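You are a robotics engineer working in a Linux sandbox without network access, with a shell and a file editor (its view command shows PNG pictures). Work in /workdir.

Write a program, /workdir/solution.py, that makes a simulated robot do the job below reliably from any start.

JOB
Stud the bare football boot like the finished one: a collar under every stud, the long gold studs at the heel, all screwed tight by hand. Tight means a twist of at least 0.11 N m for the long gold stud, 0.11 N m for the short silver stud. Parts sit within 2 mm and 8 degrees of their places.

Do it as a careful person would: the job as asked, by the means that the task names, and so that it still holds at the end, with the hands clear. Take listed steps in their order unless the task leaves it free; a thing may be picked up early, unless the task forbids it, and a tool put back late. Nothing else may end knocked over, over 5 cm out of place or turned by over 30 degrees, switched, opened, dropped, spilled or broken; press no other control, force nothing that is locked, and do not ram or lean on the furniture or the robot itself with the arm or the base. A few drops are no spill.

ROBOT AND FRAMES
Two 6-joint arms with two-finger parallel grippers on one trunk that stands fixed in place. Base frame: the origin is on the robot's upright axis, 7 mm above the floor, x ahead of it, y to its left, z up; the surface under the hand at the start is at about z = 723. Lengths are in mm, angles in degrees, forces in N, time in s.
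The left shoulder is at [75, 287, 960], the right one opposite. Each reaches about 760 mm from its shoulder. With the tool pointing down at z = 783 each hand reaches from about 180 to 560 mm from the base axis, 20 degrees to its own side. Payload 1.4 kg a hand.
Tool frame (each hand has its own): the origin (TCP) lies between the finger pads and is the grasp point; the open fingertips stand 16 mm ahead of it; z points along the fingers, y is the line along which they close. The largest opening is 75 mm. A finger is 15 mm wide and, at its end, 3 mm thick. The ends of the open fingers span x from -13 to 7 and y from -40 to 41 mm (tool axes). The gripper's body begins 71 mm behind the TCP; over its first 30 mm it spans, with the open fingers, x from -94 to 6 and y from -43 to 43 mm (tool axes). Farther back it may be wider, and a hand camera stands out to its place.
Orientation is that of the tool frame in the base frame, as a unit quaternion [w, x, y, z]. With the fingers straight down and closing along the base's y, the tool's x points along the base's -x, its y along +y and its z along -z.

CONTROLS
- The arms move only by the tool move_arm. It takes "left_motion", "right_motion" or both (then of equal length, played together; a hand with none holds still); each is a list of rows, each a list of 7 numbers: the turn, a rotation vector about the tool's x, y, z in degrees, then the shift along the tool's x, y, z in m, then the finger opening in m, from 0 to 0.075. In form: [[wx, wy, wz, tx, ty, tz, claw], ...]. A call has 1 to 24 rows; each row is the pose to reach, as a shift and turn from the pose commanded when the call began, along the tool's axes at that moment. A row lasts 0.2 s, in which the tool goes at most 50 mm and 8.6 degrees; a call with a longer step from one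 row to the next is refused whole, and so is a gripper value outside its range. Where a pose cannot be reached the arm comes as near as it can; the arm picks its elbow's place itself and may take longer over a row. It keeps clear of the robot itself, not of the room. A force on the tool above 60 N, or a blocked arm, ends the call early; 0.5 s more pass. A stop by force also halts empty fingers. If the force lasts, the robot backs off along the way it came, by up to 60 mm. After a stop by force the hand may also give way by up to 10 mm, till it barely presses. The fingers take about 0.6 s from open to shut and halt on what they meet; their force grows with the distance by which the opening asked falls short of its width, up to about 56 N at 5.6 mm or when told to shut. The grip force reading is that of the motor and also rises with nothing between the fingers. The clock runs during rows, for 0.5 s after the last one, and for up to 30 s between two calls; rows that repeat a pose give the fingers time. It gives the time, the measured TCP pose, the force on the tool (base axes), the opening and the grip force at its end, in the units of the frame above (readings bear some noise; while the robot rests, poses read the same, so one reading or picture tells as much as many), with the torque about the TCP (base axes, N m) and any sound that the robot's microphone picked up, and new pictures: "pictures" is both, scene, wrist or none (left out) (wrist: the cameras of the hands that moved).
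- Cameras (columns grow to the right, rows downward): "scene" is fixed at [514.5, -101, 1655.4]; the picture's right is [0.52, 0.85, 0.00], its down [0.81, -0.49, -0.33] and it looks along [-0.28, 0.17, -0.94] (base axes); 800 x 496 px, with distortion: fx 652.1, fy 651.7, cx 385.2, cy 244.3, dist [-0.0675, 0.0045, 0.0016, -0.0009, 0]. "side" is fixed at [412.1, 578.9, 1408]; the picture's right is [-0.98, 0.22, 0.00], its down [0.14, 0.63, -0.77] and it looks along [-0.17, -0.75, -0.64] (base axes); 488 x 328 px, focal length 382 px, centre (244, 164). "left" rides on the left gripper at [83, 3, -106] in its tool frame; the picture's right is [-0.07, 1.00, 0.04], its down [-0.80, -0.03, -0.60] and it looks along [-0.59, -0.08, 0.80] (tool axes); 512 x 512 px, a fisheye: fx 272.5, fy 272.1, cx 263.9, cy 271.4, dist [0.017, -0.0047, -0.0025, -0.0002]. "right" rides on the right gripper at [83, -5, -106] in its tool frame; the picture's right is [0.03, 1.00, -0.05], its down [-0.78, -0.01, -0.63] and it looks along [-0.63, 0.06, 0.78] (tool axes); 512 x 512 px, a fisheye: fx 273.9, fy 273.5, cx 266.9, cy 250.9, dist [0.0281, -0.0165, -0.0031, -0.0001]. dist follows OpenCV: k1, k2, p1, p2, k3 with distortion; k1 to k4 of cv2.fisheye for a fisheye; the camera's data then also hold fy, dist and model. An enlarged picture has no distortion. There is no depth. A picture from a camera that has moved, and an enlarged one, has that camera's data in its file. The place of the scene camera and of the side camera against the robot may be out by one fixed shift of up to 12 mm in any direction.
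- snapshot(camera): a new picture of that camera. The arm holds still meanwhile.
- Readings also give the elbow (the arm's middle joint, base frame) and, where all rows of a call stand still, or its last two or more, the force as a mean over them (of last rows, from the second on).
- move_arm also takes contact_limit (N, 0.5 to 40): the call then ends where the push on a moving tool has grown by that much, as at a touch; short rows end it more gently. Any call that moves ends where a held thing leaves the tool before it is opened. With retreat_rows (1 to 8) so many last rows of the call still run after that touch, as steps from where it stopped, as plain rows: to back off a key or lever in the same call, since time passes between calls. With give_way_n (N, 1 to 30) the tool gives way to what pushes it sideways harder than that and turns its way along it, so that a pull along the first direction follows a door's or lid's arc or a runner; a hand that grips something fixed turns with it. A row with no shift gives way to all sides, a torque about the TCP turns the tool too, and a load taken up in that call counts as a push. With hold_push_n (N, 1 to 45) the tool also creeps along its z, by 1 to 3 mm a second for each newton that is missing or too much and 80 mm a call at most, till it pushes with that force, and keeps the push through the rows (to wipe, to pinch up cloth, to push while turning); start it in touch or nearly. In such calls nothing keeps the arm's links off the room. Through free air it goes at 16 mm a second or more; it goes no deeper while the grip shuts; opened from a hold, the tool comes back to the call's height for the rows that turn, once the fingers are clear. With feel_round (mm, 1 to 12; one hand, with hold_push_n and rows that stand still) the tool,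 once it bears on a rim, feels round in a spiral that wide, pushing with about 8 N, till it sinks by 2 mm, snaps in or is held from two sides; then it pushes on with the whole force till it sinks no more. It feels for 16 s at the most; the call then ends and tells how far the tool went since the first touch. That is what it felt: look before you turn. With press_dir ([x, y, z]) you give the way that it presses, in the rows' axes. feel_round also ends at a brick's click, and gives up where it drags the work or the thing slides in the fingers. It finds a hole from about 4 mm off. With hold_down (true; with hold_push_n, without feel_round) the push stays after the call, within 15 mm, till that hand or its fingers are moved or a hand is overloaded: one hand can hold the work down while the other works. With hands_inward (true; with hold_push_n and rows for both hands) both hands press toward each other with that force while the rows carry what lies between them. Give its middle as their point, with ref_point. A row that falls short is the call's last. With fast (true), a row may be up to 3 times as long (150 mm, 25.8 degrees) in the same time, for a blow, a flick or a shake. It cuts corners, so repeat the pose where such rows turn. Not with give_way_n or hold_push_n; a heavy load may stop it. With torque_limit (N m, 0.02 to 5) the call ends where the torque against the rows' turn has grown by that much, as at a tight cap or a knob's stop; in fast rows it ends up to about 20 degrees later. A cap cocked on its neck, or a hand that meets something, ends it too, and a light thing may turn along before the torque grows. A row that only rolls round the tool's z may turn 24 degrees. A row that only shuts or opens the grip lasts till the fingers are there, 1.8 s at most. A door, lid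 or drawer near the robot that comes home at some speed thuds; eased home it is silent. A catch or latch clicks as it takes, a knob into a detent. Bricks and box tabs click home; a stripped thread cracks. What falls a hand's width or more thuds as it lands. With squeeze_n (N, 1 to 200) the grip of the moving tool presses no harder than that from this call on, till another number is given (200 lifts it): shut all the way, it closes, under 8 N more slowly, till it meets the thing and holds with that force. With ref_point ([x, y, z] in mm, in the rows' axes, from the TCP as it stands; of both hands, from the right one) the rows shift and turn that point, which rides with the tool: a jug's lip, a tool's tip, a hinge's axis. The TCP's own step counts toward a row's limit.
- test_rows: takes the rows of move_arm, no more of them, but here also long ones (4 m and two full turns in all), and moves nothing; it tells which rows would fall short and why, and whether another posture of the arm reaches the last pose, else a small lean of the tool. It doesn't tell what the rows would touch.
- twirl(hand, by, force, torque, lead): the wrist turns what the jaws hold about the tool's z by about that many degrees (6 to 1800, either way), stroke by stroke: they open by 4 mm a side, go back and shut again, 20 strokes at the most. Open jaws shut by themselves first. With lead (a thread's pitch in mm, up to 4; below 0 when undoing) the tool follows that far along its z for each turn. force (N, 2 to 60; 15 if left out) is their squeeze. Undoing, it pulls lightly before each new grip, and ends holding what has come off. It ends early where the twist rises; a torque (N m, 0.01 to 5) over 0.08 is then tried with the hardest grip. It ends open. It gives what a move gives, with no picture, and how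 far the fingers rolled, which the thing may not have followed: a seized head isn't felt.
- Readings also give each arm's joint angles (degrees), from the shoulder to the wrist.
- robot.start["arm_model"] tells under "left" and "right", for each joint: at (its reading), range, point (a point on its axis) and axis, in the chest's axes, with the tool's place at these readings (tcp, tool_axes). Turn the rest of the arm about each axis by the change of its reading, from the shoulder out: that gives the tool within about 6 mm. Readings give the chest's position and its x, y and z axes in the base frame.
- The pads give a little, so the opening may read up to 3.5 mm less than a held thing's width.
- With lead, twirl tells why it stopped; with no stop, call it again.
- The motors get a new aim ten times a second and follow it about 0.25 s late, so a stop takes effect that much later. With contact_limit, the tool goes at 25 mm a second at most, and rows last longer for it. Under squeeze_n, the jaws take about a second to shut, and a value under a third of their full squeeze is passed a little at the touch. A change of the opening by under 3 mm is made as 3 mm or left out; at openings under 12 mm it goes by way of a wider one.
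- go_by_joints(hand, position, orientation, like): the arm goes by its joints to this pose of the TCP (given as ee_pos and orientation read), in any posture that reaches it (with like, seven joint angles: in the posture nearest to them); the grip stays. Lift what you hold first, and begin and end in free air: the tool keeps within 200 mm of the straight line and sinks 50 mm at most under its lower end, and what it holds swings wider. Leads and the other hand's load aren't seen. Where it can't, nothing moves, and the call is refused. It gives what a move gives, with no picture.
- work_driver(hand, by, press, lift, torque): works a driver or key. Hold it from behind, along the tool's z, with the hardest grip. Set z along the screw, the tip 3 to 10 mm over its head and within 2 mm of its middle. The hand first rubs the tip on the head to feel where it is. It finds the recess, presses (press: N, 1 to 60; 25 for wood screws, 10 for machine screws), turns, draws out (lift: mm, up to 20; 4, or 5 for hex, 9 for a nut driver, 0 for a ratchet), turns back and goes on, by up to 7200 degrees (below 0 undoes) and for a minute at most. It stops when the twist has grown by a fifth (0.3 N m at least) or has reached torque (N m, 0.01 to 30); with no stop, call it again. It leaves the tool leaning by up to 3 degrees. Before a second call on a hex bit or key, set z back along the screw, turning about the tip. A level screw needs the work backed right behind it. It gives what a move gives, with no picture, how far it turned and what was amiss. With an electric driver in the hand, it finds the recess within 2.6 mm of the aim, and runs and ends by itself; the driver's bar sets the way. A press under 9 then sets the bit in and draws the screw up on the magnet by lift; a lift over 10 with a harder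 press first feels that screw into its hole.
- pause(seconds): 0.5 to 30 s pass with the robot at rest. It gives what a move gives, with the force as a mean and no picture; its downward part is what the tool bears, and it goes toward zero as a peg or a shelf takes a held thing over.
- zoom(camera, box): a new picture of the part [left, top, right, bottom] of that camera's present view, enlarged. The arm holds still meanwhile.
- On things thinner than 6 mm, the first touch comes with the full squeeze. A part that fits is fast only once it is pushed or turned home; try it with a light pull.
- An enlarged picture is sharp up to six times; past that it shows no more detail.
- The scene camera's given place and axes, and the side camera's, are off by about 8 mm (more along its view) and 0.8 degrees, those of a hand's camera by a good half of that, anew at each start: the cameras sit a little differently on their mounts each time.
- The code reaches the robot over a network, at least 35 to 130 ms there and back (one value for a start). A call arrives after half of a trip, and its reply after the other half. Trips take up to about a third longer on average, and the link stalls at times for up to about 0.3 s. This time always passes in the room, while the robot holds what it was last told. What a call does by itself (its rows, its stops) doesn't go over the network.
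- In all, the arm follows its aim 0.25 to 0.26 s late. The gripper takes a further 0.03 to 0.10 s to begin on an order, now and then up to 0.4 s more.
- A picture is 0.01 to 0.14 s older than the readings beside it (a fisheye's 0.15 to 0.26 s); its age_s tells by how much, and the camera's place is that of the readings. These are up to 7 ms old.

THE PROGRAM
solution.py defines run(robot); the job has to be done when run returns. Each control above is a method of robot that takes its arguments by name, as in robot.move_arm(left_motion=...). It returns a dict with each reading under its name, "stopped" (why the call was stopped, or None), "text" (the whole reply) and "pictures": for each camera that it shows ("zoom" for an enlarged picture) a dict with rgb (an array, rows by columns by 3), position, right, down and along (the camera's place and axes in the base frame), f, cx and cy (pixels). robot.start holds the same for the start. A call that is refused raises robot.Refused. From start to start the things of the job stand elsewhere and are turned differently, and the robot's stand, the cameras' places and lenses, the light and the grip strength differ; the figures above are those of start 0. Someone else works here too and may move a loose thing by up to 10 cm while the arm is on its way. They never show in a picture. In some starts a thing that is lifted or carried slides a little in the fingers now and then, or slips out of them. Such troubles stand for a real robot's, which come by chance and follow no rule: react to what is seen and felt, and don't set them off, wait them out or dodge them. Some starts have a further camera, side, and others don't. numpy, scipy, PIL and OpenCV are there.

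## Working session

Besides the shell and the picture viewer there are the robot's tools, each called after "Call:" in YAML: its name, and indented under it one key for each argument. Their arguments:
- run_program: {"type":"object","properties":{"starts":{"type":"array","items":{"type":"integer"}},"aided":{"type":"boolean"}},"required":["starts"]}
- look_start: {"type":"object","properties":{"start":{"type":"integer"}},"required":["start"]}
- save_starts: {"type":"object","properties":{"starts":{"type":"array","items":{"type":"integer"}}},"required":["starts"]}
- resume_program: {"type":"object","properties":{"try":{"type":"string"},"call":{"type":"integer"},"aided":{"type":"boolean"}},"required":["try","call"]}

Start 0 reads:
time: 0.0
left_ee_pos: [254.8, 102.4, 1027.6]
left_orientation: [0.005, 0.004, 1.0, 0.002]
left_contact_force: [0.6, 0.5, 0.3]
left_moment: [-0.02, -0.04, -0.01]
left_grip_width: 75.0
left_grip_force: 0.1
left_joint angles: [39.9, 8.9, 0.0, 83.9, 86.8, 90.6, 39.4]
left_elbow: [107.0, 260.8, 1221.0]
right_ee_pos: [254.3, -106.9, 1027.9]
right_orientation: [0.006, -0.004, 1.0, -0.003]
right_contact_force: [-0.3, -0.3, -0.4]
right_moment: [0.03, -0.06, 0.02]
right_grip_width: 75.0
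right_grip_force: 0.0
right_joint angles: [39.5, 8.3, 0.0, 84.6, 86.8, 90.8, 39.0]
right_elbow: [105.0, -262.9, 1221.0]
chest position: [0.1, -0.0, 960.0]
chest axes: [[1.0, -0.0005, 0.0], [0.0005, 1.0, 0.0], [0.0, 0.0, 1.0]]
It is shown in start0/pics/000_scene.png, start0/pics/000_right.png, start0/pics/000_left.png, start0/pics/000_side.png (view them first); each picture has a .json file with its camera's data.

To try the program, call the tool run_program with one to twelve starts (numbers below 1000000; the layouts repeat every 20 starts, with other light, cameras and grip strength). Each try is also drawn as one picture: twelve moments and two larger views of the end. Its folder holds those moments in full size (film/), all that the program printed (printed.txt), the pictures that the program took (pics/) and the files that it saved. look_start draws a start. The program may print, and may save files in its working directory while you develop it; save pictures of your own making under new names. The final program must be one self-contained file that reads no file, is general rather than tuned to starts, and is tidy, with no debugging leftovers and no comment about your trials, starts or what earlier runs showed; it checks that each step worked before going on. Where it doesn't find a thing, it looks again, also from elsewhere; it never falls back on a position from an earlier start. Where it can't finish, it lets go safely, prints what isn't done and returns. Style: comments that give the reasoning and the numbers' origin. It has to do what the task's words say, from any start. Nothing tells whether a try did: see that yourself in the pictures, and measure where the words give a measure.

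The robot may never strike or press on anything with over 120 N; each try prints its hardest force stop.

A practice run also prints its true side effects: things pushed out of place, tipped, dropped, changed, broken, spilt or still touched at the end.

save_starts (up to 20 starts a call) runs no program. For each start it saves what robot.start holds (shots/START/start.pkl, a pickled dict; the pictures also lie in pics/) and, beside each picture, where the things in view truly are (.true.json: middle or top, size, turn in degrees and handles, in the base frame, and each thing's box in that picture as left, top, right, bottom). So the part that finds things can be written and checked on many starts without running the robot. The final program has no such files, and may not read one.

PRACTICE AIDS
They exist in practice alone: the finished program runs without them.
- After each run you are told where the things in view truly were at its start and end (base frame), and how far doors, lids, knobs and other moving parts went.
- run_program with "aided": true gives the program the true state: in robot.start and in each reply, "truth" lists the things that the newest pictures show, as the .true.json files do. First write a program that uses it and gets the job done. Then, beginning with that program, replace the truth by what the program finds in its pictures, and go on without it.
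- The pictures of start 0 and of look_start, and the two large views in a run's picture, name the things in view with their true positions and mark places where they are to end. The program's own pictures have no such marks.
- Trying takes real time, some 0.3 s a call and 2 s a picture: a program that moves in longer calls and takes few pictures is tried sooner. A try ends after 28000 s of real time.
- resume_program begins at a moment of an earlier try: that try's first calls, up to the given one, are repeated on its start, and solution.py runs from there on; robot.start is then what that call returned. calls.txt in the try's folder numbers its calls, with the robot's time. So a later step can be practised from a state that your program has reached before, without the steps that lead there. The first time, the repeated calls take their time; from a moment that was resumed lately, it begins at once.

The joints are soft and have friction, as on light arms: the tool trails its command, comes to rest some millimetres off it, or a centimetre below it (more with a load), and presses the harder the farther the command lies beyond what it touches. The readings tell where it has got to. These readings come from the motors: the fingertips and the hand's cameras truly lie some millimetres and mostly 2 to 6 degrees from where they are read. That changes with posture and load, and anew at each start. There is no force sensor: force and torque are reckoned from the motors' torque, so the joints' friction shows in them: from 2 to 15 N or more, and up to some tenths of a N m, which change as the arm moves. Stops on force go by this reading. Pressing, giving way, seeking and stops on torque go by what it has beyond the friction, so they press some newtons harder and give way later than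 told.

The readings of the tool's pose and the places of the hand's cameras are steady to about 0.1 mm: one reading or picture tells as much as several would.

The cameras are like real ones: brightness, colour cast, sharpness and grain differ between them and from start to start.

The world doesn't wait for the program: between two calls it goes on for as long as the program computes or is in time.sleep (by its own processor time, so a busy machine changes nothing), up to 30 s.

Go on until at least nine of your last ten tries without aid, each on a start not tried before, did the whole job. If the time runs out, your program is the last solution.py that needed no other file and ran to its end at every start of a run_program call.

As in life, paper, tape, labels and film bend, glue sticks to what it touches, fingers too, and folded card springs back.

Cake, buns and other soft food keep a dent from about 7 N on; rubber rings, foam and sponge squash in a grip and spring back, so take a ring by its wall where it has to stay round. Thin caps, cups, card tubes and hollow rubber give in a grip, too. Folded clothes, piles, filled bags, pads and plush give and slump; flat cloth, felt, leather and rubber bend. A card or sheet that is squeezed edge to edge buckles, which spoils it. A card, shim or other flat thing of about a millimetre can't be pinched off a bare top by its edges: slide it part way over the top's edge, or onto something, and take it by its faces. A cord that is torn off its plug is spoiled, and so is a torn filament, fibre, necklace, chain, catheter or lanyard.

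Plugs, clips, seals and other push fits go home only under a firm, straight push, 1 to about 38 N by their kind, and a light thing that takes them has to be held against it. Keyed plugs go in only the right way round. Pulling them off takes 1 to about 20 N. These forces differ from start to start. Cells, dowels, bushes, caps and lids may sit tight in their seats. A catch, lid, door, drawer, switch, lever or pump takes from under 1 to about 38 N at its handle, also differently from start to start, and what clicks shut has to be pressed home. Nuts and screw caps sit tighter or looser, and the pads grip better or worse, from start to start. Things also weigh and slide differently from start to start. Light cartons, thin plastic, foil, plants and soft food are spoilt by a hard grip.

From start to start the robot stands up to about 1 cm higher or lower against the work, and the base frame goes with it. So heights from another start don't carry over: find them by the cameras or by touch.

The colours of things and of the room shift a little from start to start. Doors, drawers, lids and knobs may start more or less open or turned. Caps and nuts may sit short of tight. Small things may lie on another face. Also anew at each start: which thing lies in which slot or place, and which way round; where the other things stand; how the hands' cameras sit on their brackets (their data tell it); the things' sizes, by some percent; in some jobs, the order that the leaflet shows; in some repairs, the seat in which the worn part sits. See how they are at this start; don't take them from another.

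```bash
cd /workdir && ls -laR . | head -50 && cat start0/pics/*.json; nproc; free -g; python3 -c "import cv2, numpy, scipy; print(cv2.__version__, numpy.__version__, scipy.__version__)"
```

```text
.:
total 16
drwxr-xr-x  4 agent agent 4096 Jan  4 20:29 .
drwxr-xr-x 22 root  root  4096 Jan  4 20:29 ..
drwxr-xr-x  2 agent agent 4096 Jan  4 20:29 pics
drwxr-xr-x  3 agent agent 4096 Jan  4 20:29 start0

./pics:
total 8
drwxr-xr-x 2 agent agent 4096 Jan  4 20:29 .
drwxr-xr-x 4 agent agent 4096 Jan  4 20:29 ..

./start0:
total 12
drwxr-xr-x 3 agent agent 4096 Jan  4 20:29 .
drwxr-xr-x 4 agent agent 4096 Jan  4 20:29 ..
drwxr-xr-x 2 agent agent 4096 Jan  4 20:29 pics

./start0/pics:
total 1452
drwxr-xr-x 2 agent agent   4096 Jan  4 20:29 .
drwxr-xr-x 3 agent agent   4096 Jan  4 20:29 ..
-rw-r--r-- 1 agent agent    275 Jan  1  1970 000_left.json
-rw-r--r-- 1 agent agent 289658 Jan  1  1970 000_left.png
-rw-r--r-- 1 agent agent    275 Jan  1  1970 000_right.json
-rw-r--r-- 1 agent agent 337023 Jan  1  1970 000_right.png
-rw-r--r-- 1 agent agent    273 Jan  1  1970 000_scene.json
-rw-r--r-- 1 agent agent 573655 Jan  1  1970 000_scene.png
-rw-r--r-- 1 agent agent    194 Jan  1  1970 000_side.json
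-rw-r--r-- 1 agent agent 250764 Jan  1  1970 000_side.png
{"position": [170.1, 105.1, 1133.0], "right": [0.0801, 0.9962, -0.0347], "down": [0.7947, -0.0428, 0.6054], "along": [0.6016, -0.0761, -0.7951], "f": 272.5, "cx": 263.9, "cy": 271.4, "fy": 272.1, "dist": [0.017, -0.0047, -0.0025, -0.0002], "model": "fisheye", "age_s": 0.177}{"position": [169.3, -113.1, 1133.2], "right": [-0.0401, 0.9982, 0.0445], "down": [0.7709, 0.0025, 0.6369], "along": [0.6357, 0.0599, -0.7696], "f": 273.9, "cx": 266.9, "cy": 250.9, "fy": 273.5, "dist": [0.0281, -0.0165, -0.0031, -0.0001], "model": "fisheye", "age_s": 0.197}{"position": [514.5, -101.0, 1655.4], "right": [0.5195, 0.8545, 0.0], "down": [0.8073, -0.4908, -0.3277], "along": [-0.28, 0.1703, -0.9448], "f": 652.1, "cx": 385.2, "cy": 244.3, "fy": 651.7, "dist": [-0.0675, 0.0045, 0.0016, -0.0009, 0], "model": "radial", "age_s": 0.093}{"position": [412.1, 578.9, 1408.0], "right": [-0.9754, 0.2203, 0.0], "down": [0.1414, 0.6261, -0.7668], "along": [-0.1689, -0.748, -0.6419], "f": 382.4, "cx": 244.0, "cy": 164.0, "age_s": 0.12}2
               total        used        free      shared  buff/cache   available
Mem:               3           0           3           0           0           3
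Swap:              0           0           0
4.12.0 2.3.5 1.16.1
```

View /workdir/start0/pics/000_scene.png

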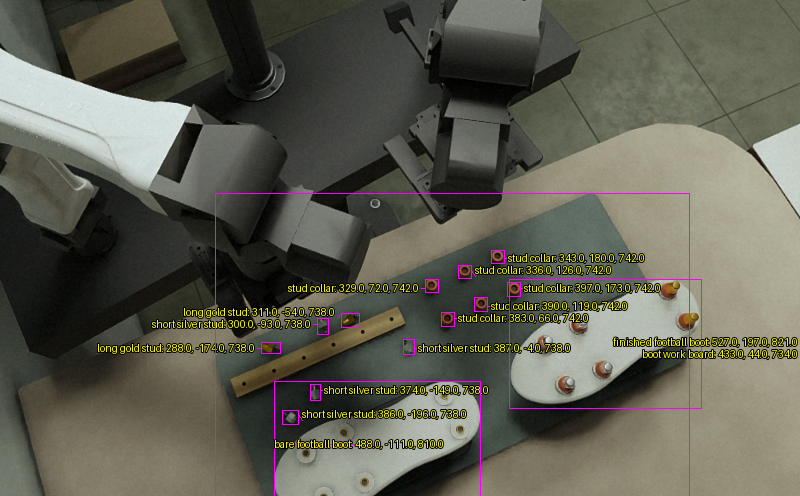

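View /workdir/start0/pics/000_right.png

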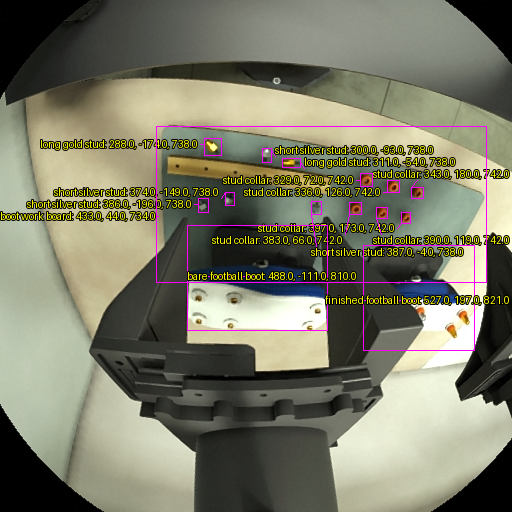

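View /workdir/start0/pics/000_left.png

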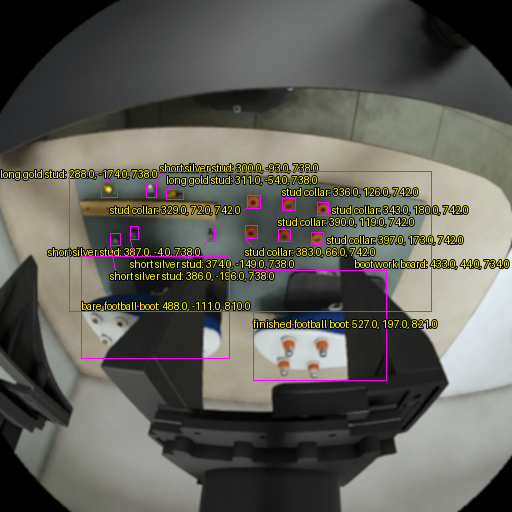

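View /workdir/start0/pics/000_side.png

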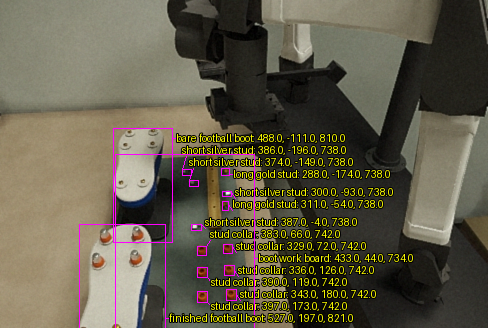

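Call:
save_starts:
  starts: [0,1,2,3,4,5,6,7,8,9,10,11,12,13,14,15,16,17,18,19]

```text
shots/0: start.pkl, pics/000_scene.true.json, pics/000_right.true.json, pics/000_left.true.json, pics/000_side.true.json
shots/1: start.pkl, pics/000_scene.true.json, pics/000_right.true.json, pics/000_left.true.json, pics/000_side.true.json
shots/2: start.pkl, pics/000_scene.true.json, pics/000_right.true.json, pics/000_left.true.json, pics/000_side.true.json
shots/3: start.pkl, pics/000_scene.true.json, pics/000_right.true.json, pics/000_left.true.json, pics/000_side.true.json
shots/4: start.pkl, pics/000_scene.true.json, pics/000_right.true.json, pics/000_left.true.json, pics/000_side.true.json
shots/5: start.pkl, pics/000_scene.true.json, pics/000_right.true.json, pics/000_left.true.json, pics/000_side.true.json
shots/6: start.pkl, pics/000_scene.true.json, pics/000_right.true.json, pics/000_left.true.json, pics/000_side.true.json
shots/7: start.pkl, pics/000_scene.true.json, pics/000_right.true.json, pics/000_left.true.json, pics/000_side.true.json
shots/8: start.pkl, pics/000_scene.true.json, pics/000_right.true.json, pics/000_left.true.json, pics/000_side.true.json
shots/9: start.pkl, pics/000_scene.true.json, pics/000_right.true.json, pics/000_left.true.json, pics/000_side.true.json
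shots/10: start.pkl, pics/000_scene.true.json, pics/000_right.true.json, pics/000_left.true.json, pics/000_side.true.json
shots/11: start.pkl, pics/000_scene.true.json, pics/000_right.true.json, pics/000_left.true.json, pics/000_side.true.json
shots/12: start.pkl, pics/000_scene.true.json, pics/000_right.true.json, pics/000_left.true.json, pics/000_side.true.json
shots/13: start.pkl, pics/000_scene.true.json, pics/000_right.true.json, pics/000_left.true.json, pics/000_side.true.json
shots/14: start.pkl, pics/000_scene.true.json, pics/000_right.true.json, pics/000_left.true.json, pics/000_side.true.json
shots/15: start.pkl, pics/000_scene.true.json, pics/000_right.true.json, pics/000_left.true.json, pics/000_side.true.json
shots/16: start.pkl, pics/000_scene.true.json, pics/000_right.true.json, pics/000_left.true.json, pics/000_side.true.json
shots/17: start.pkl, pics/000_scene.true.json, pics/000_right.true.json, pics/000_left.true.json, pics/000_side.true.json
shots/18: start.pkl, pics/000_scene.true.json, pics/000_right.true.json, pics/000_left.true.json, pics/000_side.true.json
shots/19: start.pkl, pics/000_scene.true.json, pics/000_right.true.json, pics/000_left.true.json, pics/000_side.true.json
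```

```bash
cd /workdir && ls -R shots | head -40; cat shots/0/pics/*scene.true.json
```

```text
shots:
0
1
10
11
12
13
14
15
16
17
18
19
2
3
4
5
6
7
8
9

shots/0:
pics
start.pkl

shots/0/pics:
000_left.json
000_left.png
000_left.true.json
000_right.json
000_right.png
000_right.true.json
000_scene.json
000_scene.png
000_scene.true.json
000_side.json
000_side.png
000_side.true.json

{"time_s": 0.0, "things": [{"name": "stud collar", "centre": [343.0, 180.0, 742.0], "size": [18.0, 18.0, 9.0], "yaw": -97.0, "tilt": 0, "foot_top_z": [738.0, 747.0], "box": [491, 250, 504, 263]}, {"name": "stud collar", "centre": [336.0, 126.0, 742.0], "size": [18.0, 18.0, 9.0], "yaw": -97.0, "tilt": 0, "foot_top_z": [738.0, 747.0], "box": [458, 265, 471, 278]}, {"name": "stud collar", "centre": [329.0, 72.0, 742.0], "size": [18.0, 18.0, 9.0], "yaw": -97.0, "tilt": 0, "foot_top_z": [738.0, 747.0], "box": [425, 279, 438, 292]}, {"name": "stud collar", "centre": [397.0, 173.0, 742.0], "size": [18.0, 18.0, 9.0], "yaw": -97.0, "tilt": 0, "foot_top_z": [738.0, 747.0], "box": [507, 282, 520, 296]}, {"name": "stud collar", "centre": [390.0, 119.0, 742.0], "size": [18.0, 18.0, 9.0], "yaw": -97.0, "tilt": 0, "foot_top_z": [738.0, 747.0], "box": [474, 297, 487, 311]}, {"name": "stud collar", "centre": [383.0, 66.0, 742.0], "size": [18.0, 18.0, 9.0], "yaw": -97.0, "tilt": 0, "foot_top_z": [738.0, 747.0], "box": [441, 312, 454, 326]}, {"name": "long gold stud", "centre": [311.0, -54.0, 738.0], "size": [14.0, 12.0, 28.0], "yaw": 3.0, "tilt": 90, "foot_top_z": [732.0, 744.0], "box": [341, 313, 359, 327]}, {"name": "long gold stud", "centre": [288.0, -174.0, 738.0], "size": [14.0, 12.0, 28.0], "yaw": -48.0, "tilt": 90, "foot_top_z": [732.0, 744.0], "box": [261, 342, 280, 353]}, {"name": "short silver stud",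 "centre": [387.0, -4.0, 738.0], "size": [14.0, 12.0, 23.0], "yaw": 84.0, "tilt": 90, "foot_top_z": [732.0, 744.0], "box": [403, 339, 414, 354]}, {"name": "short silver stud", "centre": [300.0, -93.0, 738.0], "size": [14.0, 12.0, 23.0], "yaw": -96.0, "tilt": 90, "foot_top_z": [732.0, 744.0], "box": [317, 318, 328, 334]}, {"name": "short silver stud", "centre": [374.0, -149.0, 738.0], "size": [14.0, 12.0, 23.0], "yaw": 73.0, "tilt": 90, "foot_top_z": [732.0, 744.0], "box": [310, 384, 320, 400]}, {"name": "short silver stud", "centre": [386.0, -196.0, 738.0], "size": [14.0, 12.0, 23.0], "yaw": 112.0, "tilt": 90, "foot_top_z": [732.0, 744.0], "box": [282, 410, 298, 424]}, {"name": "bare football boot", "centre": [488.0, -111.0, 810.0], "size": [260.0, 108.0, 157.0], "yaw": -97.0, "tilt": 0, "foot_top_z": [732.0, 889.0], "box": [274, 381, 480, 512]}, {"name": "boot work board", "centre": [433.0, 44.0, 734.0], "size": [631.0, 286.0, 22.0], "yaw": -97.0, "tilt": 0, "foot_top_z": [723.0, 745.0], "box": [215, 193, 689, 511]}, {"name": "finished football boot", "centre": [527.0, 197.0, 821.0], "size": [260.0, 108.0, 179.0], "yaw": -97.0, "tilt": 0, "foot_top_z": [732.0, 911.0], "box": [509, 279, 701, 408]}]}
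```

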